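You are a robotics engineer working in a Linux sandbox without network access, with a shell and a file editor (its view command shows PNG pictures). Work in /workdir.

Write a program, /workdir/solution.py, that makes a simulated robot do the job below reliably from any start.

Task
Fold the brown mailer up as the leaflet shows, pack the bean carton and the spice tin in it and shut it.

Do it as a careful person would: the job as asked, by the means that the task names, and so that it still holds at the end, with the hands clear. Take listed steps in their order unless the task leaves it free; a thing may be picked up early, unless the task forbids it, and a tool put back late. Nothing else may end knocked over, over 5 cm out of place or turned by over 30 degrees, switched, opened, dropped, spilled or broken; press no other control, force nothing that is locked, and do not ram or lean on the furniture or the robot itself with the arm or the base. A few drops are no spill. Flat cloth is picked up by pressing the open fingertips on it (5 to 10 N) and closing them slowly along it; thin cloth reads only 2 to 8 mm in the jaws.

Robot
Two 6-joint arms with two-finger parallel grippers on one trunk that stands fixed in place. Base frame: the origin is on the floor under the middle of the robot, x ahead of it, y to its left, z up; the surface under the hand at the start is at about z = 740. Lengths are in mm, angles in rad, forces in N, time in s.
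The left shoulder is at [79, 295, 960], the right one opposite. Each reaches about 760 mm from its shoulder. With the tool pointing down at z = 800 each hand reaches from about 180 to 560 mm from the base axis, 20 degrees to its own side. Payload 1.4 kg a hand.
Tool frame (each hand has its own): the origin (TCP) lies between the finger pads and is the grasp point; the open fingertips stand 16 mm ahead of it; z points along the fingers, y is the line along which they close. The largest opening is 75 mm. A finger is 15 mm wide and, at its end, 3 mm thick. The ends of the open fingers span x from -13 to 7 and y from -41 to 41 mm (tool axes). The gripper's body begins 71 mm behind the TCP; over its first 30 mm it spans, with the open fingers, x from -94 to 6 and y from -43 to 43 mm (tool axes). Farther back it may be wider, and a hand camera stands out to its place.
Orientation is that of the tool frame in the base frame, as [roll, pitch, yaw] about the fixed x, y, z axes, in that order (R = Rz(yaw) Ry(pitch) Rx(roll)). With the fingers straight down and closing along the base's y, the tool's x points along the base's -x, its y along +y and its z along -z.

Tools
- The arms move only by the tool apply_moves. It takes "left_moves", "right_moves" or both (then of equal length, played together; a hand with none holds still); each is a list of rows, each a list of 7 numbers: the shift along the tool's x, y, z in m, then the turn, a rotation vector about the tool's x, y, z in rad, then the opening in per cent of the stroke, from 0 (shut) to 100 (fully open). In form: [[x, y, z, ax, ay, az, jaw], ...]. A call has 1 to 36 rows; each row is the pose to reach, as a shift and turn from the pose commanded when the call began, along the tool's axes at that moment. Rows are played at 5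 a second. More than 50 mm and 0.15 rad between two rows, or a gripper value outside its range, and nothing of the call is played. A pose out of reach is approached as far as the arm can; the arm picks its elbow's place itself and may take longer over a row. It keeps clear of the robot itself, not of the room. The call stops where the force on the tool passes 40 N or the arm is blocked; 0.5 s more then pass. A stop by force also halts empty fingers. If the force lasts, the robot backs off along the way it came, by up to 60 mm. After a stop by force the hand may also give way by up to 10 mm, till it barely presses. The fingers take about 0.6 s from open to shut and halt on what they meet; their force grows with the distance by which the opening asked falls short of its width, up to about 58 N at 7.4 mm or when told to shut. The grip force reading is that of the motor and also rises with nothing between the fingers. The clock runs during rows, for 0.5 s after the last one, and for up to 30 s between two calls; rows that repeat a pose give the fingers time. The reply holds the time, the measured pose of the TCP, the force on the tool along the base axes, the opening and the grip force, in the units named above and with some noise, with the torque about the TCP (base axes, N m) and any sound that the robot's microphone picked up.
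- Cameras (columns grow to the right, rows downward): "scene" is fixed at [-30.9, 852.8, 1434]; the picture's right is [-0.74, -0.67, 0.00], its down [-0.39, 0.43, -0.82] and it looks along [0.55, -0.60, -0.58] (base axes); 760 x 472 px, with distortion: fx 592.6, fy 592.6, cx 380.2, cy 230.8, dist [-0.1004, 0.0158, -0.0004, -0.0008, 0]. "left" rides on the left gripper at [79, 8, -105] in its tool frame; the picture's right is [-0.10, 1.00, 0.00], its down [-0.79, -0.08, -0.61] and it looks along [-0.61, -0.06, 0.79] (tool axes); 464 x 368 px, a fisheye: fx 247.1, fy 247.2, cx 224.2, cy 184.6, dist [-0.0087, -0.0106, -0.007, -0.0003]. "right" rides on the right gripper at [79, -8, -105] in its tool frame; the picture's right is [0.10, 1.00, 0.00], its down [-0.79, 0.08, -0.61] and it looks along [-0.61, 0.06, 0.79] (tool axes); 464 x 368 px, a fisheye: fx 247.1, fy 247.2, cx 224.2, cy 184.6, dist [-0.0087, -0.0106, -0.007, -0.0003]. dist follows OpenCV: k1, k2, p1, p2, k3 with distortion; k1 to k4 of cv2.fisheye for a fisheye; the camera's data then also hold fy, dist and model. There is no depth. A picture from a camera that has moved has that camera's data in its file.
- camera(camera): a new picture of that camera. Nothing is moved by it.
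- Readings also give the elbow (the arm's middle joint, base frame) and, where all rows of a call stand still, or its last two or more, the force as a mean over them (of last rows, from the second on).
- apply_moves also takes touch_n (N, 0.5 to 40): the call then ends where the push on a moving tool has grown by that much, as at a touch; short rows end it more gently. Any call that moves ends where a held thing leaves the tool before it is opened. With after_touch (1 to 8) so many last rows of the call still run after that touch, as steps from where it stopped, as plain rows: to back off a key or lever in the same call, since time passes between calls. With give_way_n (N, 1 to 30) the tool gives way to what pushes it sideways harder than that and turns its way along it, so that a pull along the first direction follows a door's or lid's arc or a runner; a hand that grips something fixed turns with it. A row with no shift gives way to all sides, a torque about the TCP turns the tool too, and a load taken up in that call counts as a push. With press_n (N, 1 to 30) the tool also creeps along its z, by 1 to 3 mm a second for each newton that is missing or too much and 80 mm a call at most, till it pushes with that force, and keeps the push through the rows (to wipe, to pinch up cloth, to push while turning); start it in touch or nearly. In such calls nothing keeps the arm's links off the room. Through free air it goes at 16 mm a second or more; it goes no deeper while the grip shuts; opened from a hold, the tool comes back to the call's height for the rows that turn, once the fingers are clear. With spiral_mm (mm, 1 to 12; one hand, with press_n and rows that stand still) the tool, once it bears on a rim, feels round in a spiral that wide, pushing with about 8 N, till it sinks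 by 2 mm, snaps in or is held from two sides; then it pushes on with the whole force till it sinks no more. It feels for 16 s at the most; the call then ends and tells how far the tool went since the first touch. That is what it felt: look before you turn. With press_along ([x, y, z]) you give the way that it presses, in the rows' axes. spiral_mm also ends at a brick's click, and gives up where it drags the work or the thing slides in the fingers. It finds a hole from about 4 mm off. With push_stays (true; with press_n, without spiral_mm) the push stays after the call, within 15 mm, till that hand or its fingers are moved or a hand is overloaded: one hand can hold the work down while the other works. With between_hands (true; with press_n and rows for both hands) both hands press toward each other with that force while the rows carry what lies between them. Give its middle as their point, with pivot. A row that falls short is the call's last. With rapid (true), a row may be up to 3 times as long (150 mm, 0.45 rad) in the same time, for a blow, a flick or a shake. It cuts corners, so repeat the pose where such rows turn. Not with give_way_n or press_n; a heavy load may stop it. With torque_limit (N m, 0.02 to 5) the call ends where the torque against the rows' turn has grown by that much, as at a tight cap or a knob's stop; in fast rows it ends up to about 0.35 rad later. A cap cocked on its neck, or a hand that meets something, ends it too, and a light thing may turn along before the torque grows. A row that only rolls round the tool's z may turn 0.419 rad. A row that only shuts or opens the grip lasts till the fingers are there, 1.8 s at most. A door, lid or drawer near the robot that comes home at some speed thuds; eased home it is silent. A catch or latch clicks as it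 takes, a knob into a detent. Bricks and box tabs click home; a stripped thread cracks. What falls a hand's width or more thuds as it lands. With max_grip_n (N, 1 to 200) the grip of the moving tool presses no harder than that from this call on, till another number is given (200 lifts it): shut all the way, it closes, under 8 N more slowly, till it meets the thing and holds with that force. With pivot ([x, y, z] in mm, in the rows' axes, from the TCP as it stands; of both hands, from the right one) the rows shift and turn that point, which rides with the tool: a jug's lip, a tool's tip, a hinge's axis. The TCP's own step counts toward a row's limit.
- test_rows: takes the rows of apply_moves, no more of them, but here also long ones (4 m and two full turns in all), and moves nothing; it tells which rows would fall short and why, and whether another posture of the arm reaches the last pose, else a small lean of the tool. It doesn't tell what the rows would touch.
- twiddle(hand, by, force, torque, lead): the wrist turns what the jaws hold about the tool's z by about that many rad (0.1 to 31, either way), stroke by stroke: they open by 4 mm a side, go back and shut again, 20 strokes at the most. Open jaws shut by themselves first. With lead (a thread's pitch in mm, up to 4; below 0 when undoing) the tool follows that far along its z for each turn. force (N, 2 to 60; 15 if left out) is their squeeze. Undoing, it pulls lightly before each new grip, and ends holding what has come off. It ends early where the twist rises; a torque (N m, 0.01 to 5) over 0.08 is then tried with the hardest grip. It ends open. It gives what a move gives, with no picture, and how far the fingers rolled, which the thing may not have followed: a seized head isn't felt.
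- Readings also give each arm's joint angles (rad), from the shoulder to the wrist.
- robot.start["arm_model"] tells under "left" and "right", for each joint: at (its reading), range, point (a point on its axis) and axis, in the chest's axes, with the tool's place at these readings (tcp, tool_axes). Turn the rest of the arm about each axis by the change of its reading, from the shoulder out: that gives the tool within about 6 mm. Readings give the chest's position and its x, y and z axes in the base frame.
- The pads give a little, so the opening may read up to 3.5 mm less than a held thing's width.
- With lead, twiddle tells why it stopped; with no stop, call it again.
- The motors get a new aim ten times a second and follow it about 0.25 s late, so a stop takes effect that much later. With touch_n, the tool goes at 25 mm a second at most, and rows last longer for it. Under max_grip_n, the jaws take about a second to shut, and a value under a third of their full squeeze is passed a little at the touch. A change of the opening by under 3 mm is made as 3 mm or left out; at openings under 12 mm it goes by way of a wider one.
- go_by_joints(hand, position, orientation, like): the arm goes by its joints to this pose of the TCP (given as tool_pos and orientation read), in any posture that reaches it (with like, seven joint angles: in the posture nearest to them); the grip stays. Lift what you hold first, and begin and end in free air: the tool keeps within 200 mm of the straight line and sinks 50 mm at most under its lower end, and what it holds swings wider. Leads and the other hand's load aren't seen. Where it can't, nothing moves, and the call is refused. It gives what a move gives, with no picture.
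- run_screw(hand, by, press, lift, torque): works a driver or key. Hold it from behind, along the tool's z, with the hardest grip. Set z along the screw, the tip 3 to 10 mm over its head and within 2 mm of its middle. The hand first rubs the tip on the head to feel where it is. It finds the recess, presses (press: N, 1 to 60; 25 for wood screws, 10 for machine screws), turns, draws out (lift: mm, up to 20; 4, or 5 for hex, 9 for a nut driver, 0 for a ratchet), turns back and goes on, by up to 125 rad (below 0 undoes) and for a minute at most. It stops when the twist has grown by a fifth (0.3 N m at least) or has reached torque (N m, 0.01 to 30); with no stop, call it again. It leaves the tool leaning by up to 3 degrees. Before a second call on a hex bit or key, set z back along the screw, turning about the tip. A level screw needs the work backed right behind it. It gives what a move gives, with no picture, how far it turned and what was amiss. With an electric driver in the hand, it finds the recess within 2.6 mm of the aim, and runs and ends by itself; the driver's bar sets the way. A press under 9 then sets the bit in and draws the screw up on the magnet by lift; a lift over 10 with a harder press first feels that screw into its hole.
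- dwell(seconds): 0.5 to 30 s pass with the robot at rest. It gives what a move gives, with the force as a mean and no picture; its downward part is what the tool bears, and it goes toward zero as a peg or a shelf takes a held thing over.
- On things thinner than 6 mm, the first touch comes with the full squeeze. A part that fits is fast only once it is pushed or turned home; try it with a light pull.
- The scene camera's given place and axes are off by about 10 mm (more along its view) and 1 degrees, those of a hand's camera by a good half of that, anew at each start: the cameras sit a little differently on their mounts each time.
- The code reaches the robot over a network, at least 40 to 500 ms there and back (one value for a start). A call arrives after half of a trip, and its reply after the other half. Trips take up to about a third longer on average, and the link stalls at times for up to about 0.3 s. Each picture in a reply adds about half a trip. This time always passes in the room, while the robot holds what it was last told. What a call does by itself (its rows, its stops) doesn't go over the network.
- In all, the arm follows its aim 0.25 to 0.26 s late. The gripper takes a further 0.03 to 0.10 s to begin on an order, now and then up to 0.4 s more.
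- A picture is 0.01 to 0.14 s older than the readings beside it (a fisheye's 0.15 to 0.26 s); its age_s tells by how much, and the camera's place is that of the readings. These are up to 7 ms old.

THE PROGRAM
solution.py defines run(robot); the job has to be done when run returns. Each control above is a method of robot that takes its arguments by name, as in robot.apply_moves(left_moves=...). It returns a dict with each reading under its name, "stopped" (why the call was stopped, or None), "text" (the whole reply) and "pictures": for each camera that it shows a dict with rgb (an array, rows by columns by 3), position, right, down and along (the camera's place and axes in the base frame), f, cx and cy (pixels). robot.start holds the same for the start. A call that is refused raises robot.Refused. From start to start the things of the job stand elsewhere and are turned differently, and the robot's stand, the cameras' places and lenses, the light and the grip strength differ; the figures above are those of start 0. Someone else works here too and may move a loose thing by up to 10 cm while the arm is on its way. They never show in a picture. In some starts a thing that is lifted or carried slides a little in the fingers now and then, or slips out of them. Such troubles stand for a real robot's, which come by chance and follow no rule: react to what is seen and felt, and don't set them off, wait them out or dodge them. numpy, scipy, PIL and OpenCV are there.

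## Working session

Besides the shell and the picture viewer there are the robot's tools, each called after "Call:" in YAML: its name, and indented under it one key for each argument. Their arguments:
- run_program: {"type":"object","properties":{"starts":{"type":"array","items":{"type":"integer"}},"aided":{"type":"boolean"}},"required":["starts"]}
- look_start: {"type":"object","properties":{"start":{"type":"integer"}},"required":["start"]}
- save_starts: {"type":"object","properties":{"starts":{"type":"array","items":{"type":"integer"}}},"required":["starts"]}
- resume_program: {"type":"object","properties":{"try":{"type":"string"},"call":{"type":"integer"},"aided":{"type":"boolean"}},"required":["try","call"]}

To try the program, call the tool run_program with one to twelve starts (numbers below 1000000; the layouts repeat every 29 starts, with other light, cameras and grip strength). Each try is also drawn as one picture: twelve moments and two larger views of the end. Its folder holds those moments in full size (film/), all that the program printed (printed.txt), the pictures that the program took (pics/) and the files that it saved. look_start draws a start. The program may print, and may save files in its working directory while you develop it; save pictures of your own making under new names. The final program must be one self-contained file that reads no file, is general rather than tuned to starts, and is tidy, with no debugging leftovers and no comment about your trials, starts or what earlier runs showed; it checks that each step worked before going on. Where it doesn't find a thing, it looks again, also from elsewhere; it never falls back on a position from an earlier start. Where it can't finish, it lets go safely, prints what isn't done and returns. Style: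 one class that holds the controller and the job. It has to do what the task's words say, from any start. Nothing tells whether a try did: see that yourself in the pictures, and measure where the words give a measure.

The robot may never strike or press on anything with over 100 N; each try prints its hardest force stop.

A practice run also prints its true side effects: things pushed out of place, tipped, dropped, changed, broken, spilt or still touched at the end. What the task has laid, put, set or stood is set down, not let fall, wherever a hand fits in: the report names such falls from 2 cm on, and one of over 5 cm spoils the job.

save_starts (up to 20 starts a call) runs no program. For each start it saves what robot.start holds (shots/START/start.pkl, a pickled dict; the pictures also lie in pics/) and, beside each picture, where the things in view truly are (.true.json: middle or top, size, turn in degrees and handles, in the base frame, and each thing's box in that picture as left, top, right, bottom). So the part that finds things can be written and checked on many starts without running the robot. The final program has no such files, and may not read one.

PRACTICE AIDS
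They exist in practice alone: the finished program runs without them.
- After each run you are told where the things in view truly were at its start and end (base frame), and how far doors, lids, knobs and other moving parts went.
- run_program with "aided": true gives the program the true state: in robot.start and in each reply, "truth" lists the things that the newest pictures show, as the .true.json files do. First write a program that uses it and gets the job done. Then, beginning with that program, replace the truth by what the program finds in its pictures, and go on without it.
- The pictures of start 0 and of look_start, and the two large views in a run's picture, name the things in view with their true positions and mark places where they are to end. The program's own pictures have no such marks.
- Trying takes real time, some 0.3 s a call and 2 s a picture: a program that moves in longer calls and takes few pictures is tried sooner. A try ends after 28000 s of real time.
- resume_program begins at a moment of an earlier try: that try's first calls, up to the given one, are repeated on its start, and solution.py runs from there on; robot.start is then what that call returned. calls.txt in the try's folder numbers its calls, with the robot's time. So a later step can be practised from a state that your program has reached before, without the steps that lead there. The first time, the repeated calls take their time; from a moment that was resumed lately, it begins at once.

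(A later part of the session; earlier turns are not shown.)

```bash
cd /workdir; cat dev/harness.py; cat solution.py; cat tmp/job_back.py; cat tmp/job_front.py
```

```text
import sys,os,glob,pickle,inspect,copy
sys.path.insert(0,'/workdir/dev')
SRC=''.join(open(f).read()+('' if f.endswith(('30_motion.py',)) or int(os.path.basename(f)[:2])>=30 else '\n\n') for f in sorted(glob.glob('/workdir/src/[0-9]*.py')))
open('sol.py','w').write(SRC)
exec(compile(SRC,'sol.py','exec'))
np.set_printoptions(precision=1,suppress=True,linewidth=160)
import lib,cal,box as BX
np.set_printoptions(precision=0,suppress=True,linewidth=160)
NAMES={'front wall':'front','back wall':'back','lid':'lid','tuck flap':'tuck'}
for s_,S_ in (('right',1),('left',-1)):
    for a_,c_ in (('front ear',)*2,('back ear',)*2,('lid wing','wing'),('outer wall','outer'),('wall top','ridge'),('inner wall','inner')): NAMES[s_+' '+a_]=(c_,S_)
SHORT={k:(k if isinstance(k,str) else {'front ear':'fear','back ear':'bear','ridge':'top'}.get(k[0],k[0])+'RL'[k[1]<0]) for k in HINGES}
def tfolds(truth): return {NAMES[n]:t['now'] for n,t in truth.items() if n in NAMES}
def tbox(truth): t=truth['brown mailer']; return flat_pose(*t['centre'][:2],t['yaw'])
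class Dev(Packer):
    aided=True; verbose=True; clear=True
    def __init__(s,robot):
        Packer.__init__(s,robot); s.n=0; s.truth={}; s.boot(); s.note(robot.start)
    def boot(s): s.states={}; s.shots=[]; s.trace=open('trace.txt','w'); s.warned=set()
    def note(s,r):
        for t in r.get('truth',[]) or []: s.truth[t['name'].replace('brown mailer ','')]=t
    def snap(s):
        d={k:v for k,v in s.__dict__.items() if k not in('robot','states','shots','trace','warned')}; d['reply']={k:v for k,v in s.reply.items() if k!='pictures'}
        s.states[s.n]=pickle.dumps(d)
    def save(s): s.snap(); pickle.dump(s.states,open('states.pkl','wb')); pickle.dump(s.shots,open('shots.pkl','wb')); s.trace.flush()
    def out(s,*a,show=False):
        print(*a,file=s.trace)
        if show or s.verbose: print(*a)
    def call(s,control,**kw):
        s.n+=1; r=Packer.call(s,control,**kw); s.note(r)
        extra=[l[:130] for l in r['text'].split('\n') if l and not l.startswith(('t:','left_','right_','chest','left joints','right joints','stops so far','left picture','right picture','picture'))]
        if extra and control!='camera': s.out('  [%d]'%s.n,extra,show=True)
        return r
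    def where(s):
        for f in inspect.stack(0)[2:]:
            if f.function not in('play','work','help','jump','land','bear_down','let_up'): return '%s:%d'%(f.function,f.lineno)
    def status(s,tag='',hands=None,show=False):
        o='[%d] %s'%(s.n,tag)
        for h in hands or [s.worker]: o+=' %s(%.0f %.0f %.1f) F(%.0f %.0f %.0f)'%(h[0],*s.tip(h),*(s.box[:3,:3].T@s.read_force(h)*s.mirror))
        if 'brown mailer' in s.truth:
            m=s.truth['brown mailer']; o+=' | %d %d %d %d%s '%(*m['centre'],m['yaw'],' tilt %s'%m['tilt'] if m['tilt'] else '')
            f=tfolds(s.truth); old=getattr(s,'shown',{}); o+=' '.join('%s=%.0f'%(SHORT[k],a) for k,a in f.items() if abs(a-old.get(k,0))>(1.5 if not show else -1) and (not show or abs(a)>1))
            s.shown={k:a if abs(a-old.get(k,0))>1.5 else old.get(k,0) for k,a in f.items()}
        s.out(o,show=show)
    def check(s):
        if not(s.clear and 'brown mailer' in s.truth): return
        ang={SHORT[k]:a for k,a in tfolds(s.truth).items()}; M=tbox(s.truth)
        for h in HANDS:
            for m in BX.check(h,inv(M)@s.tool_pose(h),s.read_gap(h)/.75,ang,M,lim=5,q0=s.read_joints(h)).split(' | '):
                if m and not m.startswith(('tip','fing')) and (h,m) not in s.warned: s.warned.add((h,m)); s.out('     !',h,m)
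        g=BX.gap(s.tool_pose('left'),s.tool_pose('right'))
        if -500<g<8: s.out('     ! GAP',g)
    def play(s,ways,**kw):
        s.snap()
        try: Packer.play(s,ways,**kw)
        finally:
            if inspect.stack(0)[1].function!='land': s.status(s.where(),list(ways)); s.check()
    def jump(s,h,w): s.snap(); Packer.jump(s,h,w)
    def land(s,h,w): Packer.land(s,h,w); s.out('   land',h,'%.1f'%s.arms[h].shift[2],s.read_force(h))
    def picture(s,c):
        s.snap(); s.n+=1; r=s.robot.camera(camera=c); s.note(r); p=r['pictures'][c]
        s.shots.append(dict(n=s.n,cam=c,pic=p,truth=copy.deepcopy(s.truth),state=s.states[s.n-1])); return p
    pic=picture
    def tpark(s,name,h,to):
        t=s.truth[name]; c=vec(*t['centre'][:2],743); rad=np.degrees(np.arctan2(c[1]-(300 if h=='left' else -300),c[0]-60))
        R=aim((t['yaw']-rad+90)%180-90+rad,15); W=lambda p,z,g=None: Way(R,vec(p[0],p[1],z),np.zeros(3),g)
        s.jump(h,W(c,800)); s.play({h:[W(c,790,75),W(c,745)]},hold=2); s.play({h:[W(c,745,0)]},hold=3,max_grip_n=12)
        s.play({h:[W(c,790),W(to,790),W(to,750)]},hold=1); s.play({h:[W(to,744)]},step=4,hold=1); s.play({h:[W(to,744,75)]},hold=2,max_grip_n=200); s.play({h:[W(to,830)]})
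    def peek(s):
        s.box=s.off@tbox(s.truth); s.folds.update(tfolds(s.truth))
    def old_calibrate(s):
        M=tbox(s.truth); obs={h:[] for h in HANDS}; op={h:[] for h in HANDS}
        cals={h:cal.Cal(lib.Kin(s.robot.start['arm_model'][h]),s.arms[h].mount) for h in HANDS}
        for h,sg in (('left',1),('right',-1)):
            for p,az,tl in [((330,100,930),-20,-5),((400,60,860),-90,0),((300,20,850),0,10),((420,100,870),20,-15),((350,30,880),-70,-5)]:
                s.jump(h,Way(aim(sg*az,tl),vec(*p)*[1,sg,1]-16*UP,np.zeros(3),None)); s.call('dwell',seconds=.5); pic=s.pic(h)
                C,k,e=cal.fit_flat(pic,inv(lib.camT(pic))@M,wins=(36,24,12,6,3,3)); op[h].append(pic)
                if k>120: obs[h].append((pic,s.read_joints(h),C,cal.flat_info(pic,C)))
            s.jump(h,Way(aim(0,0),vec(300,sg*280,884),np.zeros(3),None))
        s.box,r=cal.bundle(cals,obs,{h:cal.mount_obs(op[h],cals[h].nominal) for h in HANDS},M); s.off=s.box@inv(M)
        for h in HANDS:
            a=s.arms[h]; a.bias=cals[h].dq; a.mount=twist(cals[h].mx)@a.mount; s.settle(h); s.out(h,len(obs[h]),np.degrees(a.bias))
def resume(robot,run,n):
    st=pickle.load(open(glob.glob('/workdir/runs/%s*/states.pkl'%run)[0],'rb')); s=Dev.__new__(Dev); s.__dict__.update(pickle.loads(st[n])); s.robot=robot; s.boot(); return s
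def guard(s,f):
    try: f(s)
    except Snag as e: s.out('SNAG',e,show=True); import traceback; print([(x.name,x.lineno) for x in traceback.extract_tb(e.__traceback__)])
    finally: s.status('end',HANDS,show=True); s.save()
import sys; sys.path.insert(0,'/workdir/dev')
from harness import *
def job(s):
    goal=flat_pose(385,-40,-180)
    for i in range(3):
        turn=wrap(-180-yaw_of(s.box))
        if abs(turn)<4 and norm((goal-s.box)[:2,3])<10: break
        s.slide((('front ear',-1),('wing',1)),goal); s.peek()
    assert abs(wrap(-180-yaw_of(s.box)))<10
    s.assign('right')
    s.jump('right',s.way(across(0),(0,320,70)))
    s.jump('left',s.way(across(-55),(0,-50,70)))
    s.pin(across(-55),0,-36,22)
    for i in range(3):
        s.pry(across(0),(0,310.5),(0,-1),(0,61.7),7,1.6,38,.7); s.folds.update(tfolds(s.truth))
        f=s.folds
        if 250*np.sin(np.radians(f['back']))+180*np.sin(np.radians(f['lid']))+61*np.sin(np.radians(f['tuck']))>12: break
    s.raise_back(151)
    s.unpin(20); s.help(s.way(across(-55),(0,-170,40))); s.peek()
    s.folds.update(tfolds(s.truth))
    s.assign('left')
    s.help(s.way(across(30,30),(0,190,170)),s.way(across(10,45),(0,170,280)),s.way(across(0,45),(0,0,280)),s.way(across(0,40),(20,5,150)),s.way(across(0,40),(20,14,50)))
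    s.pin(across(0,40),20,14,26)
    for i in range(6):
        s.pry(across(0,20),(22,-129),(0,1),(0,-61.6),15,5.5,30); s.folds.update(tfolds(s.truth))
        if s.folds['front']>5: break
    else: return
    s.raise_front(151)
    s.unpin(100); s.peek()
def run(robot): guard(resume(robot,'075',39),job)
import sys; sys.path.insert(0,'/workdir/dev')
from harness import *
def job(s):
    goal=flat_pose(385,-40,-180)
    for i in range(3):
        turn=wrap(-180-yaw_of(s.box))
        if abs(turn)<4 and norm((goal-s.box)[:2,3])<10: break
        s.slide({'left':(-130,-100),'right':(115,195)},goal); s.peek()
    assert abs(wrap(-180-yaw_of(s.box)))<10
    s.assign('right')
    s.jump('right',s.way(across(0),(0,320,70)))
    s.jump('left',s.way(across(-55),(0,-50,70)))
    s.pin(across(-55),0,-36,22)
    for i in range(3):
        s.pry(across(0),(0,310.5),(0,-1),(0,61.7),7,1.6,38,.7); s.folds.update(tfolds(s.truth))
        f=s.folds
        if 250*np.sin(np.radians(f['back']))+180*np.sin(np.radians(f['lid']))+61*np.sin(np.radians(f['tuck']))>12: break
    s.raise_back(151)
    s.unpin(20); s.help(s.way(across(-55),(0,-170,40))); s.peek()
def run(robot): guard(resume(robot,'075',39),job)
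import sys; sys.path.insert(0,'/workdir/dev')
from harness import *
def job(s):
    goal=flat_pose(385,-40,-180)
    for i in range(3):
        turn=wrap(-180-yaw_of(s.box))
        if abs(turn)<4 and norm((goal-s.box)[:2,3])<10: break
        s.slide((('front ear',-1),('wing',1)),goal); s.peek()
    assert abs(wrap(-180-yaw_of(s.box)))<10
    s.assign('right')
    s.jump('right',s.way(across(0),(0,320,70)))
    s.jump('left',s.way(across(-55),(0,-50,70)))
    s.pin(across(-55),0,-36,22)
    for i in range(3):
        s.pry(across(0),(0,310.5),(0,-1),(0,61.7),7,1.6,38,.7); s.folds.update(tfolds(s.truth))
        f=s.folds
        if 250*np.sin(np.radians(f['back']))+180*np.sin(np.radians(f['lid']))+61*np.sin(np.radians(f['tuck']))>12: break
    s.raise_back(151)
    s.unpin(20); s.help(s.way(across(-55),(0,-170,40))); s.peek()
    s.folds.update(tfolds(s.truth))
    s.assign('left')
    s.help(s.way(across(30,30),(0,190,170)),s.way(across(10,45),(0,170,280)),s.way(across(0,45),(0,0,280)),s.way(across(0,40),(20,5,150)),s.way(across(0,40),(20,14,50)))
    s.pin(across(0,40),20,14,26)
    for i in range(6):
        s.pry(across(0,20),(22,-129),(0,1),(0,-61.6),15,5.5,30); s.folds.update(tfolds(s.truth))
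        if s.folds['front']>5: break
    else: return
    s.raise_front(151)
    s.unpin(100); s.peek()
def run(robot): guard(resume(robot,'075',39),job)
```

```bash
cd /workdir; cat dev/ops.py
```

```text
from bot3 import *
def pin_down(b,R,p,N=25,jaw=0):
    x,y=p; b.pinw=lambda F=(0,0,-N): W(R,[x,y,2],F)
    b.do(pin=[W(R,[x,y,20],jaw=jaw),W(R,[x,y,8])]); land(b,'pin',R,[x,y,3])
    b.do(pin=[b.pinw((0,0,-N*k)) for k in (.15,.4,.7,1)],hold=1)
def pin_up(b,z=25):
    w=b.pinw((0,0,0)); b.do(pin=[b.pinw((0,0,-12)),b.pinw((0,0,-4)),w,W(w.R,w.p+[0,0,z])])
def edge_lift(b,R,hinge,out,r,N,Tq,upto,cancel=.7,show=True,tries=2,ds=4,feel=True):
    """hinge: point on the hinge line, out: unit vector from the hinge to the edge"""
    hinge,out=A(*hinge,0),A(*out,0); h=b.hand('work'); k3=A(b.side,1,1)
    P=lambda d,z: hinge+out*d+Z*z
    for t_ in range(tries):
        b.do(work=[W(R,P(r+9,25),jaw=0),W(R,P(r+9,6))])
        if t_==0 and feel: land(b,'work',R,P(r+9,0))
        else: b.do(work=W(R,P(r+9,-1)),step=4,hold=1)
        ks=np.linspace(0,1,5)[1:]; pz=b.pinw().F[2]
        ws=[W(R,P(r+2,-1),-out*N*k-Z*3) for k in ks]; ps=[b.pinw(out*N*k*cancel+Z*pz) for k in ks]
        b.do(work=ws,pin=ps,hold=2)
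        if show: b.st('load')
        ws=[];ps=[];a=0
        while a<upto:
            a=min(upto,a+np.degrees(ds/r)); c,s=cs(a); t=Tq*min(1,a/18); n=N
            ws.append(W(R,P(r*c+2,r*s+.5),-n*(out*c+Z*s)+t*(Z*c-out*s))); ps.append(b.pinw(out*n*c*cancel+Z*pz))
        b.do(work=ws,pin=ps)
        if show: b.st('lift')
        c,s=cs(upto); ok=(b.loc(h)*k3-P(r*c,r*s))@out>-10
        b.do(work=[W(R,P(r*c+10,r*s+6)),W(R,P(r+20,r*s+6))],pin=[b.pinw()],step=15,hold=1)
        if show: b.st('free')
        if ok: return True
def fw(a,X=75,R=aim(180,30),Tq=0):
    c,s=cs(a)
    p=A(X,-61.6-67.4*c-1.5*s-6.5,1.5+67.4*s-1.5*c-13) if a<=80 else A(X,-61.6-55*c-4.5*s,1.5+55*s-1.5*c)
    return W(R,p,Tq*A(0,s,c))
def world(b): 
    b.M=np.eye(4)
def park(b,name,h,to,yaw=None):
    t=b.truth[name]; c=A(*t['centre']); world(b); y=t['yaw']
    az=(y-np.degrees(np.arctan2(c[1]-(300 if h=='left' else -300),c[0]-60))+90)%180-90+np.degrees(np.arctan2(c[1]-(300 if h=='left' else -300),c[0]-60))
    R=aim(az,15)
    b.jump(h,at(R,[c[0],c[1],800]))
    b.go(**{h:[(at(R,[c[0],c[1],790]),100),at(R,[c[0],c[1],743])]},hold=2)
    b.go(**{h:(None,0)},max_grip_n=12,hold=3); print(b.last[h+'_finger_gap'])
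    R2=aim(az if yaw is None else yaw,15)
    b.go(**{h:[at(R,[c[0],c[1],790]),at(R2,[*to,790]),at(R2,[*to,750])]},hold=1)
    b.go(**{h:at(R2,[*to,742])},step=4,hold=1)
    b.go(**{h:(None,100)},hold=2,max_grip_n=200); b.go(**{h:[at(R2,[*to,810]),(None,0)]})
def drag(b,goal,r=120,N=12,mu=.4,its=6):
    """goal: x,y,yaw of the blank"""
    Rs={'left':aim(-60,22),'right':aim(60,22)}; SG={'left':1,'right':-1}
    for it in range(its):
        b.retrack(); M=b.M.copy(); world(b); c=M[:2,3]; yaw=np.degrees(np.arctan2(M[1,0],M[0,0]))
        dy=(goal[2]-yaw+180)%360-180; d=A(*goal[:2])-c; print('drag',c,yaw)
        if abs(dy)<3 and np.linalg.norm(d)<8: break
        dy=np.clip(dy,-50,50)
        p=lambda h,k,z: A(*(c+d*k),z)+Rz(dy*(k-.5))@A(0,SG[h]*r,0)
        def P(h,k,z,n=0,t=0): return b.push(h,at(Rs[h],p(h,k,z)),N*(-Z*n+t*mu*unit(p(h,k+.01,z)-p(h,k,z))))
        both=lambda L,**kw: b.go(**{h:[P(h,*l) for l in L] for h in SG},**kw)
        for h in SG:
            if np.linalg.norm(b.loc(h)-p(h,0,790))>150: b.jump(h,P(h,0,790))
        both([(0,765),(0,749)]); touch(b,{h:(Rs[h],p(h,0,743)) for h in SG},True)
        n=int(max(np.linalg.norm(d),abs(dy)*r/57)/14)+1
        both([(0,743,k) for k in (0,.5,1,1)],hold=1)
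        both([(k,743,1,1) for k in np.linspace(0,1,n+1)],hold=1)
        for h in SG: print('  end',b.loc(h)-p(h,1,743),b.force(h))
        both([(1,743,k) for k in (1,.5,0)]+[(1,765)])
    b.retrack()

def touch(b,G,show=False):
    """G: hand -> (R, point on the surface); lands and corrects the hand's height"""
    d={h:4. for h in G}
    for it in range(5):
        b.go(**{h:at(G[h][0],G[h][1]-Z*d[h]) for h in G},step=3,hold=1)
        gap={h:b.loc(h)[2]-(G[h][1][2]-d[h]) for h in G}
        on={h:gap[h]>2.5 and b.force(h)[2]>4.5 for h in G}
        if all(on.values()): break
        for h in G: d[h]+=3*(not on[h])
    for h in G:
        e=G[h][1][2]-.1*gap[h]-b.loc(h)[2]; b.fix[h]=T(None,Z*e)@b.fix[h]
        if show: print('   touch',h,d[h],round(gap[h],1),round(e,1),round(b.fix[h][2,3],1),b.force(h))

def land(b,role,R,p):
    w=W(R,p); G=b.conv(b.hand(role),w); touch(b,{b.hand(role):(G[:3,:3],xf(G,TIP))},True)
def rod(a,r,x,e=30,tilt=60,az=168,lead=0,T=0):
    c,s=cs(a); R=aim(az,tilt,90)
    return W(R,[x,61.7+r*c+1.5*s-lead*s,1.5+r*s-1.5*c+lead*c],A(0,-s,c)*T,pt=(6.5,2.8+.2*e,16-e))

def rot(hinge,axis,a):
    R=rv(unit(axis)*np.radians(a)); h=A(*hinge); return T(R,h-R@h)
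def flift(b,R,c0,n0,hinge,axis,N,Tq,angs,cancel=.7,off=7,pz=25,follow=0,show=True,via=None,lag=0):
    """friction lift of the edge point c0 (x,y), pushing along n0"""
    c0=A(*c0,0); n0=unit(A(*n0,0))
    via=[c0-10*n0] if via is None else [A(*v,0) for v in via]
    b.do(work=[W(R,via[0]+Z*25,jaw=0),W(R,via[0]+Z*8)]); land(b,'work',R,via[0])
    b.do(work=[W(R,v+Z*.5) for v in via]+[W(R,c0+off*n0)],step=5,hold=1); show and b.st('slid')
    ks=(.25,.5,.75,1)
    b.do(work=[W(R,c0+off*n0,(n0*N-Z*2)*k) for k in ks],pin=[b.pinw(-n0*N*k*cancel-Z*pz) for k in ks],hold=1); show and b.st('load')
    for grp in angs:
        ws=[];ps=[]
        for a in grp:
            M=rot(hinge,axis,a); F=M[:3,:3]@(n0*N+Z*Tq*min(1,a/18))
            ws.append(W(rot(hinge,axis,max(0,a-lag)*follow)[:3,:3]@R,xf(M,c0+Z*.5)+n0*off,F)); ps.append(b.pinw(-F*[cancel,cancel,0]-Z*pz))
        b.do(work=ws,pin=ps); b.st('%.0f'%a)
def fsweep(a,X,R,Tq=5.6,N=9):
    c,s=cs(a); k=np.clip((a-85)/25,0,1)
    p1=A(X,-61.6-67.4*c-1.5*s-6.2,max(.5,1.5+67.4*s-1.5*c-13)); p2=A(X,-61.6-55*c-1.5*s-3*s,1.5+55*s-1.5*c)
    n=N*np.interp(a,[40,80],[1,0]); F=Tq*np.interp(a,[10,28],[0,1])*A(0,s,c)+n*A(0,c,-s)
    return W(R,p1*(1-k)+p2*k,F)
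def touch(b,G,show=False):
    d={h:-1. for h in G}
    b.go(**{h:at(G[h][0],G[h][1]+Z*5) for h in G},step=3,hold=1); f0={h:b.force(h)[2] for h in G}; g0={h:b.loc(h)[2]-G[h][1][2]-5 for h in G}
    for it in range(9):
        b.go(**{h:at(G[h][0],G[h][1]-Z*d[h]) for h in G},step=3,hold=1)
        gap={h:b.loc(h)[2]-(G[h][1][2]-d[h]) for h in G}; f={h:b.force(h)[2] for h in G}
        on={h:(gap[h]>2.5 and f[h]>4.5) or f[h]>9 for h in G}
        if all(on.values()): break
        for h in G: d[h]+=2*(not on[h])
    for h in G:
        e=G[h][1][2]-.07*f[h]-b.loc(h)[2]; b.fix[h]=T(None,Z*e)@b.fix[h]
        assert abs(e)<12,('touch',e)
        if show: print('   touch',h,d[h],'gap %.1f/%.1f f %.1f/%.1f fix %.1f'%(g0[h],gap[h],f0[h],f[h],b.fix[h][2,3]))
def land(b,role,R,p,pt=TIP):
    w=W(R,p,pt=pt); G=b.conv(b.hand(role),w); touch(b,{b.hand(role):(G[:3,:3],xf(G,TIP))},True)
def plift(b,R,c0,n0,hinge,axis,N,Tq,angs,cancel=.6,off=5,pz=25,follow=1,lag=0,g=75,gap=10):
    """friction lift with the pad of the outer finger"""
    c0=A(*c0,0); n0=unit(A(*n0,0)); pt=A(5,-np.sign(R[:,1]@n0)*g/2,16); Wp=lambda R,p,F=None,**k: W(R,p,F,pt=pt,**k)
    v=c0-gap*n0
    b.do(work=[Wp(R,v+Z*25,jaw=g/.75),Wp(R,v+Z*8)]); land(b,'work',R,v,pt)
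    b.do(work=[Wp(R,v+Z*1),Wp(R,c0+off*n0+Z*.5)],step=5,hold=1); b.st('slid',pt=pt)
    ks=(.25,.5,.75,1)
    b.do(work=[Wp(R,c0+off*n0,(n0*N-Z*2)*k) for k in ks],pin=[b.pinw(-n0*N*k*cancel-Z*pz) for k in ks],hold=1); b.st('load',pt=pt)
    for grp in angs:
        ws=[];ps=[]
        for a in grp:
            M=rot(hinge,axis,a); F=M[:3,:3]@(n0*N+Z*Tq*min(1,a/14))
            ws.append(Wp(rot(hinge,axis,max(0,a-lag)*follow)[:3,:3]@R,xf(M,c0+Z*.5)+n0*off,F)); ps.append(b.pinw(-F*[cancel,cancel,0]-Z*pz))
        b.do(work=ws,pin=ps); b.st('%.0f'%a,pt=pt)
    return pt
def flift(b,R,c0,n0,hinge,axis,N,Tq,angs,cancel=.55,off=5,pz=25,lag=7,gap=10,dn=4):
    c0=A(*c0,0); n0=unit(A(*n0,0)); v=c0-gap*n0
    b.do(work=[W(R,v+Z*25,jaw=0),W(R,v+Z*8)]); land(b,'work',R,v)
    b.do(work=[W(R,v+Z*1.5),W(R,c0+off*n0+Z*1)],step=5,hold=1)
    ks=(0,0,.33,.67,1)
    b.do(work=[W(R,c0+off*n0-Z,n0*N*k-Z*dn) for k in ks],pin=[b.pinw(-n0*N*k*cancel-Z*pz) for k in ks],hold=1); b.st('load')
    for grp in angs:
        ws=[];ps=[]
        for a in grp:
            M=rot(hinge,axis,a); F=M[:3,:3]@(n0*N+Z*Tq*min(1,a/16))
            ws.append(W(rot(hinge,axis,max(0,a-lag))[:3,:3]@R,xf(M,c0+Z*.5)+n0*off,F)); ps.append(b.pinw(-F*[cancel,cancel,0]-Z*pz))
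        b.do(work=ws,pin=ps); b.st('%.0f'%a)
def flift(b,R,c0,n0,hinge,axis,N,Tq,top,da=2,cancel=.65,off=3,pz=25,follow=0,gap=10,dn=3,tries=4,a0=0):
    c0=A(*c0,0); n0=unit(A(*n0,0)); v=c0-gap*n0; h=b.hand('work')
    for t in range(tries):
        b.do(work=[W(R,v+Z*25,jaw=0),W(R,v+Z*8)])
        if t==0: land(b,'work',R,v)
        b.do(work=[W(R,v+Z*1.5),W(R,c0+off*n0+Z*1)],step=5,hold=1)
        ks=(0,0,.33,.67,1)
        b.do(work=[W(R,c0+off*n0-Z,n0*N*k-Z*dn) for k in ks],pin=[b.pinw(-n0*N*k*cancel-Z*pz) for k in ks],hold=1); b.st('load')
        ws=[];ps=[]
        for a in np.arange(0,top+.1,da):
            M=rot(hinge,axis,a); F=M[:3,:3]@(n0*N+Z*Tq*min(1,a/18))
            ws.append(W(rot(hinge,axis,a*follow)[:3,:3]@R,xf(M,c0+Z*.5)+n0*off,F)); ps.append(b.pinw(-F*[cancel,cancel,0]-Z*pz))
        b.do(work=ws,pin=ps); b.st('lift')
        p=xf(M,c0); ok=(b.loc(h)*[b.side,1,1]-p)@n0<20
        b.do(work=[W(ws[-1].R,p-8*n0+Z*5),W(R,v+Z*(p[2]+5))],pin=b.pinw(),step=20); b.st('free')
        if ok: return True
        b.retrack()
def PL(lean,t=10): return Rx(-lean)@aim(180,t)
def bsweep(a,X=0,r=222):
    c,s=cs(a); d=np.interp(a,[0,30,55],[-20,-14,-3]); lean=np.interp(a,[70,150],[57,30])
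    return W(PL(lean,np.interp(a,[40,100],[28,12])),[X,61.7+r*c-d*s,max(1,1.5+r*s+d*c)])
def bsweep(a,X=0,k=1):
    c,s=cs(a); d=np.interp(a,[0,30,55],[-20,-14,-3]); lean=np.interp(a,[70,150],[57,20]); r=np.interp(a,[60,105],[222,54])
    T_=370/r*np.interp(a,[5,25],[0,1])*k; n=T_*np.interp(a,[60,70,110,125,150],[0,.6,.6,.7,.3])
    return W(PL(lean,np.interp(a,[40,100],[28,12])),[X,61.7+r*c-d*s,max(1,1.5+r*s+d*c)],T_*A(0,-s,c)-n*A(0,c,s))

def ear(a,sg=-1,r=44,z=34,y0=64,R=None):
    """finger pushing the ear of the front (sg=-1) or back wall at angle a"""
    c,s=cs(a); return W(R,[100+r*c+5*s,sg*(y0-r*s+6*c),z])
R90=aim(90,25)
def F2(x,z,psi=0,g=0,y=-8,F=None):
    """inner finger's tip at x,z"""
    return W(Ry(psi)@R90,[x,y,z],F,jaw=g/.75,pt=(5,g/2,16))
_do=Bot3.do
def _cdo(s,work=None,pin=None,**kw):
    ang=s.ang(); seen=set()
    for role,ws in (('work',work),('pin',pin)):
        if ws is None: continue
        h=s.hand(role); ws=ws if isinstance(ws,list) else [ws]
        for w in ws[::-1][::3]:
            G=w.G if s.side>0 else SM@w.G@ST
            for m in BX.check(h,G,w.jaw or 0,ang,s.M,lim=6,q0=s.q(h)).split(' | '):
                if m and not m.startswith(('tip','fing')) and (role,m.split()[0]) not in seen: seen.add((role,m.split()[0])); print('   !',role,m)
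    r=_do(s,work,pin,**kw)
    g=BX.gap(s.true('left'),s.true('right'))
    if -500<g<8: print('   ! GAP',g)
    return r
Bot3.do=_cdo
def ROD(psi=58,t=20): return Ry(psi)@aim(90,t)
def rootp(a,r,d=3): c,s=cs(a); return 103.3+r*c+d*s,max(3,1.5+r*s-d*c)
def ridgep(a,r,d=3): c,s=cs(a); return 103.3-r*s+d*c,69.5+r*c+d*s
def roll(b,pics=True):
    b.do(work=[F2(262,30,30),F2(262,6,58),F2(222,4,58)]); b.st('under')
    for grp in ((10,20,30,40),(50,60,70,80),(88,92)):
        b.do(work=[F2(*rootp(a,np.interp(a,[30,70],[118,110]),np.interp(a,[20,45],[12,3])),58,F=2.2*A(-cs(a)[1],0,cs(a)[0])) for a in grp],step=15); b.st('root %d'%grp[-1])
    for grp in ((10,25,40),(55,70,85)):
        b.do(work=[F2(*ridgep(a,42),np.interp(a,[0,85],[58,0]),F=5*A(-cs(a)[0],0,-cs(a)[1])) for a in grp],step=15); b.st('ridge %d'%grp[-1])
    b.do(work=[F2(61,76,0,60,F=(0,0,-5))],hold=2,step=8); b.st('open')
    if pics: b.pic('scene'); b.pic(b.hand('work'))
    for x,z,g in ((61,55,48),(65,35,41),(70,20,36)):
        b.do(work=[F2(x,z,0,g,F=(0,0,-4))],step=8,hold=1); b.st('down %d'%z)
    for g in (24,14,0):
        b.do(work=[W(R90,[105-max(g,10)/2,-8,20],jaw=g/.75)],hold=3); b.st('shut %d'%g); print(b.last[b.hand('work')+'_finger_gap'],b.last[b.hand('work')+'_grip_force'])
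    if pics: b.pic(b.hand('work'))
    b.do(work=[W(R90,[100,-8,20],jaw=50)],hold=2); b.do(work=[W(R90,[100,-8,110])]); b.st('free')
    if pics: b.pic('scene'); b.pic(b.hand('work'))
def wallw(a,sg,r,lean,t=12,k=1,X=0,d=4.5,n=.3):
    """finger on the outer face of the back (sg=1) or front wall"""
    c,s=cs(a); T_=370/r*k
    return W(PL(sg*lean,t),[X,sg*(61.7+r*c+d*s),max(1,1.5+r*s-d*c)],T_*A(0,-sg*s,c)-T_*n*A(0,sg*c,s))
def wall_est(b,sg):
    p=b.loc(b.hand('work')); y,z=sg*p[1]-61.7,p[2]-1.5; r=np.hypot(y,z); return np.degrees(np.arctan2(z,y)-0*r)-np.degrees(np.arcsin(4/r)),r
def press_wall(b,sg,a0,target,lean,X=0,pz=20,t=12,r=58):
    a=a0
    for it in range(7):
        est,rr=wall_est(b,sg); f=b.lf(b.hand('work')); b.st('  cmd %.0f est %.0f r %.0f'%(a,est,rr))
        if est>target-1.5 or np.linalg.norm(f)>30: break
        a2=a+min(7,target-est+1); ws=[wallw(x,sg,r,lean(x),t,X=X,n=0) for x in np.linspace(a,a2,4)[1:]]; a=a2
        b.do(work=ws,pin=b.pinw(-ws[-1].F*[.6,.6,0]-Z*pz),hold=1)
    ws=[wallw(x,sg,r,lean(x),t,k=np.interp(x,[95,150],[0,.8]),X=X,n=0) for x in np.arange(est,84,-10)]
    b.do(work=ws+[W(ws[-1].R,[X,sg*95,60])],pin=b.pinw((0,0,-15))); b.st('released')
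def fsw(a,X,Tq=5.6,N=9):
    w=fsweep(a,X,None or np.eye(3),Tq,N); return W(PL(-np.interp(a,[20,90,145],[0,35,48]),15),w.p,w.F)
Bot3.swap=False
Bot3.hand=lambda s,role: ('right','left')[(role=='pin')^(s.side<0)^s.swap]
def pin_down(b,R,p,N=25,jaw=0):
    x,y=p; g=[1.]; h=b.hand('pin'); b.pinw=lambda F=(0,0,-N): W(R,[x,y,2],A(*F)*[1,1,g[0]])
    b.do(pin=[W(R,[x,y,20],jaw=jaw),W(R,[x,y,8])]); land(b,'pin',R,[x,y,3])
    b.do(pin=[b.pinw((0,0,-N*k)) for k in (.15,.4,.6)],hold=1); f=b.lf(h)[2]
    g[0]=np.clip(.6*N/f,.4,1.5); b.do(pin=[b.pinw((0,0,-N*.8)),b.pinw()],hold=1); print('   pin',f,g,b.lf(h))
```

```bash
cd /workdir; cat dev/box.py dev/cal.py dev/vis.py dev/coll.py dev/mont.py; ls runs | tail -30; ls start0 start0/pics
```

```text
from coll import *
def mirror(P): return [(-x,y) for x,y in P[::-1]]
def both(P): return P+mirror(P)
# name: parent, point on hinge, axis, outline
PAN={'base':(None,None,None,both([(103.3,-61.6),(103.3,61.6)])),
 'front':('base',(0,-61.6),(-1,0),both([(10,-129),(100,-129),(100,-61.6)])),
 'back':('base',(0,61.7),(1,0),both([(100,61.7),(100,129.6)])),
 'lid':('back',(0,129.6),(1,0),both([(92,129.6),(92,249.3)])),
 'tuck':('lid',(0,249.3),(1,0),both([(86,249.3),(86,292),(81,304),(69,310.5)]))}
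SIDE={'fear':('front',100,[(100,-128),(131,-125),(155.5,-112),(155.5,-67),(100,-66)]),
 'bear':('back',100,[(100,66),(155.5,67),(155.5,112),(131,125),(100,128)]),
 'wing':('lid',92,[(92,133),(110,140.5),(122,150),(133,162),(143,175),(149,185),(149,222),(92,243)]),
 'outer':('base',103.3,[(103.3,-62),(171.3,-62),(171.3,62),(103.3,62)]),
 'top':('outer',171.3,[(171.3,-58.5),(178,-58.5),(178,58.5),(171.3,58.5)]),
 'inner':('top',178,[(178,-58.5),(242,-55.7),(242,-45),(245,-42),(245,-23),(242,-20),(242,20),(245,23),(245,42),(242,45),(242,55.7),(178,58.5)])}
for n,(p,x,P) in SIDE.items():
    for s,sg in (('R',1),('L',-1)): PAN[n+s]=(p+s if p in SIDE else p,(sg*x,0),(0,-sg),P if sg>0 else mirror(P))
def panels(ang):
    F={}
    for n,(p,h,a,P) in PAN.items():
        if p is None: F[n]=T(None,[0,0,1.5]); continue
        R=rv(A(*a,0)*np.radians(ang.get(n,0))); h=A(*h,0); F[n]=F[p]@T(R,h-R@h)
    return F
def pdist(P,poly):
    poly=np.array(poly,float); a=poly; b=np.roll(poly,-1,0); d=b-a; v=P[:,None,:2]-a
    t=np.clip((v*d).sum(-1)/(d*d).sum(-1),0,1); e=np.linalg.norm(v-t[...,None]*d,axis=-1).min(1)
    cr=((a[:,1]>P[:,None,1])!=(b[:,1]>P[:,None,1]))&(P[:,None,0]<a[:,0]+d[:,0]*(P[:,None,1]-a[:,1])/np.where(d[:,1]==0,1e-9,d[:,1]))
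    return np.hypot(np.where(cr.sum(1)%2==1,0,e),P[:,2])-1.5
def handpts(jaw):
    g=jaw*.375; out={}; zs=np.arange(16,-57,-3.)
    xi=np.interp(-zs,[-16,-12,0,20,40,55],[3,-3.5,-15,-29,-46,-94]); th=np.interp(-zs,[-16,-11,0,10,20,40,56],[2.8,3.8,5.8,7.3,11,19.3,25])
    P=[(x,s*(g+t),z) for z,x0,t0 in zip(zs,xi,th) for x in np.linspace(x0,6.5,int((6.5-x0)/4)+2) for s in (1,-1) for t in (0,t0)]
    P=np.array(P); out['tip']=(P[P[:,2]>4],0); out['fing']=(P[P[:,2]<=4],0)
    out['body']=(np.array([(x,y,z) for x in np.linspace(-94,6,15) for y in np.linspace(-43,43,13) for z in np.linspace(-71,-101,5) if x in(-94,6) or abs(y)==43 or z in(-71,-101)]),0)
    out['cam']=(np.array([(x,0,-120) for x in range(0,91,6)]),17); out['mot']=(np.array([(-44,0,z) for z in range(-110,-180,-10)]),30)
    return out
def check(h,G,jaw,ang,M,lim=12,q0=None):
    q,e=K[h].ik(M@G,q0)
    if e>.2: return 'UNREACH %.0f q%s'%(e,np.degrees(q).round(0))
    parts={k:(xf(G,P),r) for k,(P,r) in handpts(jaw).items()}; C=centres(h,q)
    parts['wrist']=(xf(inv(M),C[6:13]),SP[6:13,4]-3); o=[]
    for n,F in panels(ang).items():
        for k,(P,r) in parts.items():
            d=(pdist(xf(inv(F),P),PAN[n][3])-r).min()
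            if d<(lim if k not in('tip','fing') else 5) : o.append('%s-%s %.0f'%(k,n,d))
    for k in ('body','cam','wrist'):
        P,r=parts[k]
        if (P[:,2]-r).min()<lim: o.append('%s-table %.0f'%(k,(P[:,2]-r).min()))
        W=xf(M,P); d=(np.hypot(np.maximum(W[:,0]-135,0),np.maximum(np.maximum(885-W[:,2],W[:,2]-925),0))-r).min()
        if d<25: o.append('%s-shelf %.0f'%(k,d))
    xm=(C[7:,0]-SP[7:,4]).min()
    if xm<172: o.append('near-robot %.0f'%xm)
    m=np.degrees(np.minimum(q-K[h].rng[:,0],K[h].rng[:,1]-q))
    if m.min()<10: o.append('J%d lim %.0f'%(m.argmin()+1,m.min()))
    return ' | '.join(o)
from scipy.spatial import cKDTree
_gap=gap
def gap(L,R,M=np.eye(4),jl=0,jr=0):
    g=_gap(L,R,M)
    if g<-500: return g
    a,b=handpts(jl),handpts(jr)
    for P,r in a.values():
        t=cKDTree(xf(L,P))
        for Q,r2 in b.values(): g=min(g,t.query(xf(R,Q))[0].min()-r-r2-5)
    return round(g)
from vis import *
from scipy.optimize import least_squares
def twist(x): return T(rv(x[3:6]),x[:3])
def untwist(M): return np.r_[M[:3,3],logr(M[:3,:3])]
ZI=A(12,5,0,-10,-20,-30,-40); XI=A(-3.5,-11,-15.4,-22.2,-28.8,-35.5,-42.6)
ZO=A(14.5,11,5,0,-10,-20,-30,-40,-50,-56); TO=A(2.95,3.8,4.8,5.8,7.3,10.9,15.15,19.3,23.4,24.85)
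def finger_model(g=37.5):
    zi=np.arange(10,-40,-2.); zo=np.arange(14,-56,-2.); P=[];Tg=[];N=[]
    for s in (1,-1):
        fi=lambda z:np.c_[np.interp(-z,-ZI,XI),0*z+s*g,z]; fo=lambda z:np.c_[0*z+6.5,s*(g+np.interp(-z,-ZO,TO)),z]
        P+=[fi(zi),fo(zo),[[5,s*(g+1),16.35]]*3]; Tg+=[fi(zi-.5)-fi(zi),fo(zo-.5)-fo(zo),[[0,.5,0]]*3]; N+=[np.tile([0,-s,0],(len(zi),1)),np.tile([0,s,0],(len(zo),1)),[[0,0,1]]*3]
    return np.concatenate(P),np.concatenate(Tg),np.concatenate(N).astype(float)
def fsearch(pic,V,C,mod,w):
    P,Tg,N=mod; uv=project(pic,xf(C,P)); tg=project(pic,xf(C,P+Tg))-uv; tg/=np.linalg.norm(tg,axis=1)[:,None]
    m=np.c_[tg[:,1],-tg[:,0]]; m*=np.sign((m*(project(pic,xf(C,P+N))-uv)).sum(1))[:,None]
    t=np.arange(-w-1.5,w+1.6,.5); Q=uv[:,None]+m[:,None]*t[None,:,None]
    v=map_coordinates(V,[Q[...,1],Q[...,0]],order=1,mode='nearest'); g=v[:,6:]+v[:,5:-1]+v[:,4:-2]-v[:,2:-4]-v[:,1:-5]-v[:,:-6]
    k=np.argmax(g,1);i=np.arange(len(P));kk=np.clip(k,1,g.shape[1]-2);a,b,c=g[i,kk-1],g[i,kk],g[i,kk+1]
    off=t[3:-3][kk]+.5*np.clip(.5*(a-c)/np.minimum(a-2*b+c,-1e-6),-1,1)
    return uv+m*off[:,None],m,(k==kk)&(b>25)
def fit_mount(pics,nominal):
    """nominal: camera in tool. returns x with true = twist(x)@nominal"""
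    V=np.median([cv2.GaussianBlur(p['rgb'].astype('f4').mean(-1),(0,0),.6) for p in pics],0); pic=pics[0]; mod=finger_model(); x=np.zeros(6)
    for w in (28,14,7,3,3):
        tgt,m,ok=fsearch(pic,V,inv(twist(x)@nominal),mod,w)
        f=lambda x:np.r_[((project(pic,xf(inv(twist(x)@nominal),mod[0]))-tgt)*m).sum(1)*ok,x/[6,6,6,.012,.012,.012]*1.5]
        r=least_squares(f,x,loss='cauchy',f_scale=max(.7,w/4),x_scale=[1,1,1,.01,.01,.01]); x=r.x
    return x,r.jac.T@r.jac,(np.abs(r.fun[:-6])[ok]<.7).sum()
def flat_info(pic,C):
    P,N=samples(HALF); uv=project(pic,xf(C,P)); H,W=pic['rgb'].shape[:2]; S,V=brown(pic)
    ui=project(pic,xf(C,P-4*N)); uo=project(pic,xf(C,P+4*N)); g=lambda I,u: map_coordinates(I,[u[:,1],u[:,0]],order=1,cval=np.nan)
    ok=(g(S,ui)-g(S,uo)>.2)&(g(V,uo)>g(V,ui)*.9); tg=project(pic,xf(C,P+np.cross(N,[0,0,.5])))-uv; tg/=np.linalg.norm(tg,axis=1)[:,None]; m=np.c_[tg[:,1],-tg[:,0]]
    Jm=np.stack([((project(pic,xf(twist(np.eye(6)[j]*1e-4)@C,P))-uv)*m).sum(1)[ok]/1e-4 for j in range(6)],1)
    cov=inv(Jm.T@Jm/1.5**2+np.diag([1e-4]*3+[1.]*3))+np.diag([.4**2]*3+[.0015**2]*3)
    return np.linalg.cholesky(inv(cov)).T
SQ=np.radians([.7,.7,.9,1.5,2,2.5])
class Cal:
    def __init__(s,kin,nominal): s.kin=kin; s.nominal=nominal; s.dq=np.zeros(6); s.mx=np.zeros(6)
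    def true(s,Tr,q,dq=None): return s.kin.fk(q+(s.dq if dq is None else dq))@inv(s.kin.fk(q))@Tr
    def cam(s,pic,q,dq=None,mx=None): return s.true(camT(pic)@inv(s.nominal),q,dq)@twist(s.mx if mx is None else mx)@s.nominal
def bundle(cals,obs,mounts,M0):
    hs=list(cals)
    def res(p):
        M=M0@T(rv([0,0,p[2]]),[p[0],p[1],0]); out=[]
        for i,h in enumerate(hs):
            dq,mx=p[3+12*i:9+12*i],p[9+12*i:15+12*i]
            out+=[dq/SQ,mounts[h][1]@(mx-mounts[h][0])]
            for pic,q,C,Lw in obs[h]: out.append(Lw@untwist(inv(cals[h].cam(pic,q,dq,mx))@M@inv(C)))
        return np.concatenate(out)
    p0=np.concatenate([np.zeros(3)]+[np.r_[np.zeros(6),mounts[h][0]] for h in hs])
    r=least_squares(res,p0,loss='soft_l1',f_scale=1.5,x_scale=[1,1,.01]+([.01]*6+[1]*3+[.01]*3)*len(hs)); p=r.x
    for i,h in enumerate(hs): cals[h].dq,cals[h].mx=p[3+12*i:9+12*i],p[9+12*i:15+12*i]
    return M0@T(rv([0,0,p[2]]),[p[0],p[1],0]),r
def mount_obs(pics,nominal):
    x,I,n=fit_mount(pics,nominal); cov=inv(I)*.6**2+np.diag([.3**2]*3+[.002**2]*3)
    return x,np.linalg.cholesky(inv(cov)).T,n
from lib import *
from scipy.ndimage import map_coordinates
def brown(pic):
    im=cv2.GaussianBlur(pic['rgb'].astype('f4'),(0,0),.7)+4
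    return np.log(im[...,0]/im[...,2]),im.mean(-1)
HALF=[(10,-129),(100,-129),None,(101,-128),(131,-125),(155.5,-112),(155.5,-67),None,(159,-62),(170,-62),None,(174,-58.5),(242,-55.7),(242,-46),None,(245,-41),(245,-24),None,(242,-18),(242,18),None,(245,24),(245,41),None,(242,46),(242,55.7),(174,58.5),None,(170,62),(159,62),None,(155.5,67),(155.5,112),(131,125),(112,127),None,(110,140.5),(122,150),(133,162),(143,175),(149,185),(149,222),(96,241.5),None,(86,254),(86,292),(81,304),(69,310.5),(0,310.5)]
def samples(half,ds=4):
    P=[];N=[]
    for a,b in zip(half,half[1:]):
        if a is None or b is None: continue
        a,b=A(*a),A(*b);l=np.linalg.norm(b-a);n=max(1,int(l/ds));d=(b-a)/l
        for i in range(n): P.append(a+(b-a)*(i+.5)/n);N.append([d[1],-d[0]])
    P,N=np.array(P),np.array(N)
    P=np.r_[P,P*[-1,1]];N=np.r_[N,N*[-1,1]]
    return np.c_[P,0*P[:,0]+2.],np.c_[N,0*P[:,0]]
def fit_flat(pic,C,half=None,wins=(24,12,6,3,3),show=None):
    """C: box->camera"""
    P,N=samples(half or HALF); S,V=brown(pic); H,Wd=S.shape
    for w in wins:
        uv=project(pic,xf(C,P)); n=project(pic,xf(C,P+N*.5))-uv
        tg=project(pic,xf(C,P+np.cross(N,[0,0,.5])))-uv; tg/=np.linalg.norm(tg,axis=1)[:,None]
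        m=np.c_[tg[:,1],-tg[:,0]]; m*=np.sign((m*n).sum(1))[:,None]
        t=np.arange(-w-3,w+3.1,.5); Q=uv[:,None]+m[:,None]*t[None,:,None]
        s=map_coordinates(S,[Q[...,1],Q[...,0]],order=1,cval=np.nan);v=map_coordinates(V,[Q[...,1],Q[...,0]],order=1,cval=np.nan)
        g=s[:,:-12]+s[:,2:-10]+s[:,4:-8]-s[:,8:-4]-s[:,10:-2]-s[:,12:]; g/=3
        g[~(v[:,12:]>v[:,:-12]*.9)]=0; g=np.nan_to_num(g)
        k=np.argmax(g*(1-.3*np.abs(t[6:-6])/w),1); i=np.arange(len(P)); kk=np.clip(k,1,g.shape[1]-2)
        a,b_,c=g[i,kk-1],g[i,kk],g[i,kk+1]; off=t[6:-6][kk]+.5*np.clip(.5*(a-c)/np.minimum(a-2*b_+c,-1e-6),-1,1)
        ok=(b_>.15)&(k==kk); tgt=uv+m*off[:,None]
        for it in range(4):
            f=lambda x:((project(pic,xf(T(rv(x[3:]),x[:3])@C,P[ok]))-tgt[ok])*m[ok]).sum(1)
            r=f(np.zeros(6)); Jm=np.stack([(f(np.eye(6)[j]*1e-4)-r)/1e-4 for j in range(6)],1)
            wt=1/(1+(r/max(.7,w/4))**2)
            x=-np.linalg.solve(Jm.T@(Jm*wt[:,None])+np.diag([1e-2]*3+[3e2]*3),Jm.T@(wt*r)); C=T(rv(x[3:]),x[:3])@C
    return C,int((np.abs(r)<1).sum()),float(np.median(np.abs(r)))
def rect(pic,C,s=3,x0=-260,x1=260,y0=-145,y1=325,z=2.):
    X,Y=np.meshgrid(np.arange(x0,x1,1/s),np.arange(y1,y0,-1/s)); Pc=xf(C,np.stack([X,Y,0*X+z],-1))
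    uv=project(pic,Pc).astype('f4'); return cv2.remap(pic['rgb'][...,::-1].copy(),uv[...,0],uv[...,1],cv2.INTER_CUBIC)
from lib import *
SP=np.load('/workdir/dev/spheres.npy'); FI=SP[:,0].astype(int)
_am=pickle.load(open('/workdir/shots/12/start.pkl','rb'))['arm_model']; K={h:Kin(_am[h]) for h in ('left','right')}
def frames(h,q):
    M,pt,ax=K[h].fk(q,links=True); sg=1 if h=='left' else -1
    F=[]
    for a,b_,y in ((1,2,ax[1]),(2,3,ax[2]),(3,4,ax[3])):
        x=unit(pt[b_]-pt[a]); y=unit(y-x*(x@y)); F.append(T(np.c_[x,y,np.cross(x,y)],pt[a]))
    z=M[:3,2]; x=unit(ax[4]-z*(z@ax[4])); F.append(T(np.c_[x,np.cross(z,x),z],pt[5]))
    F.append(M@np.diag([1,sg,1,1.])); return np.array(F)
def centres(h,q):
    F=frames(h,q)[FI]; return np.einsum('sij,sj->si',F[:,:3,:3],SP[:,1:4])+F[:,:3,3]
def gapq(ql,qr):
    a,b=centres('left',ql),centres('right',qr)
    return (np.linalg.norm(a[:,None]-b[None],axis=-1)-SP[:,4,None]-SP[None,:,4]).min()
def gap(L,R,M=np.eye(4)):
    ql,e1=K['left'].ik(M@L); qr,e2=K['right'].ik(M@R)
    if e1>.2: return -1000
    if e2>.2: return -2000
    return round(gapq(ql,qr))
import sys,cv2,glob,numpy as np
# mont.py run pattern scale cols [from] [to]
run,pat,sc,cols=sys.argv[1],sys.argv[2],float(sys.argv[3]),int(sys.argv[4])
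d=glob.glob('/workdir/runs/%s*'%run)[0]
fs=sorted(f for p in pat.split(',') for f in glob.glob(d+'/'+p))
a=int(sys.argv[5]) if len(sys.argv)>5 else 0; z=int(sys.argv[6]) if len(sys.argv)>6 else None
fs=fs[a:z]; ims=[]
for f in fs:
    i=cv2.imread(f); i=cv2.resize(i,None,fx=sc,fy=sc,interpolation=cv2.INTER_CUBIC if sc>1 else cv2.INTER_AREA)
    if ('left' in f or 'right' in f) and '/pics/' in f: i=i[::-1,::-1].copy()
    cv2.putText(i,f.split('/')[-1][:-4],(5,18),0,.6,(0,0,255),2); ims.append(i)
H=max(i.shape[0] for i in ims);W=max(i.shape[1] for i in ims)
ims=[cv2.copyMakeBorder(i,0,H-i.shape[0],0,W-i.shape[1],0) for i in ims]
while len(ims)%cols: ims.append(ims[0]*0)
cv2.imwrite('/workdir/tmp/m.png',np.vstack([np.hstack(ims[i:i+cols]) for i in range(0,len(ims),cols)]))
055_start12
056_start12
057_start12
058_start12
059_start12
060_start12
061_start12
062_start12
063_start12
064_start12
065_start12
066_start12
067_start12
068_start12
069_start12
070_start12
071_start12
072_start12
073_start12
074_start12
075_start12
076_start12
077_start12
078_start12
079_start12
080_start12
081_start12
082_start12
083_start12
084_start12
start0:
pics

start0/pics:
000_left.json
000_left.png
000_right.json
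000_right.png
000_scene.json
000_scene.png
```

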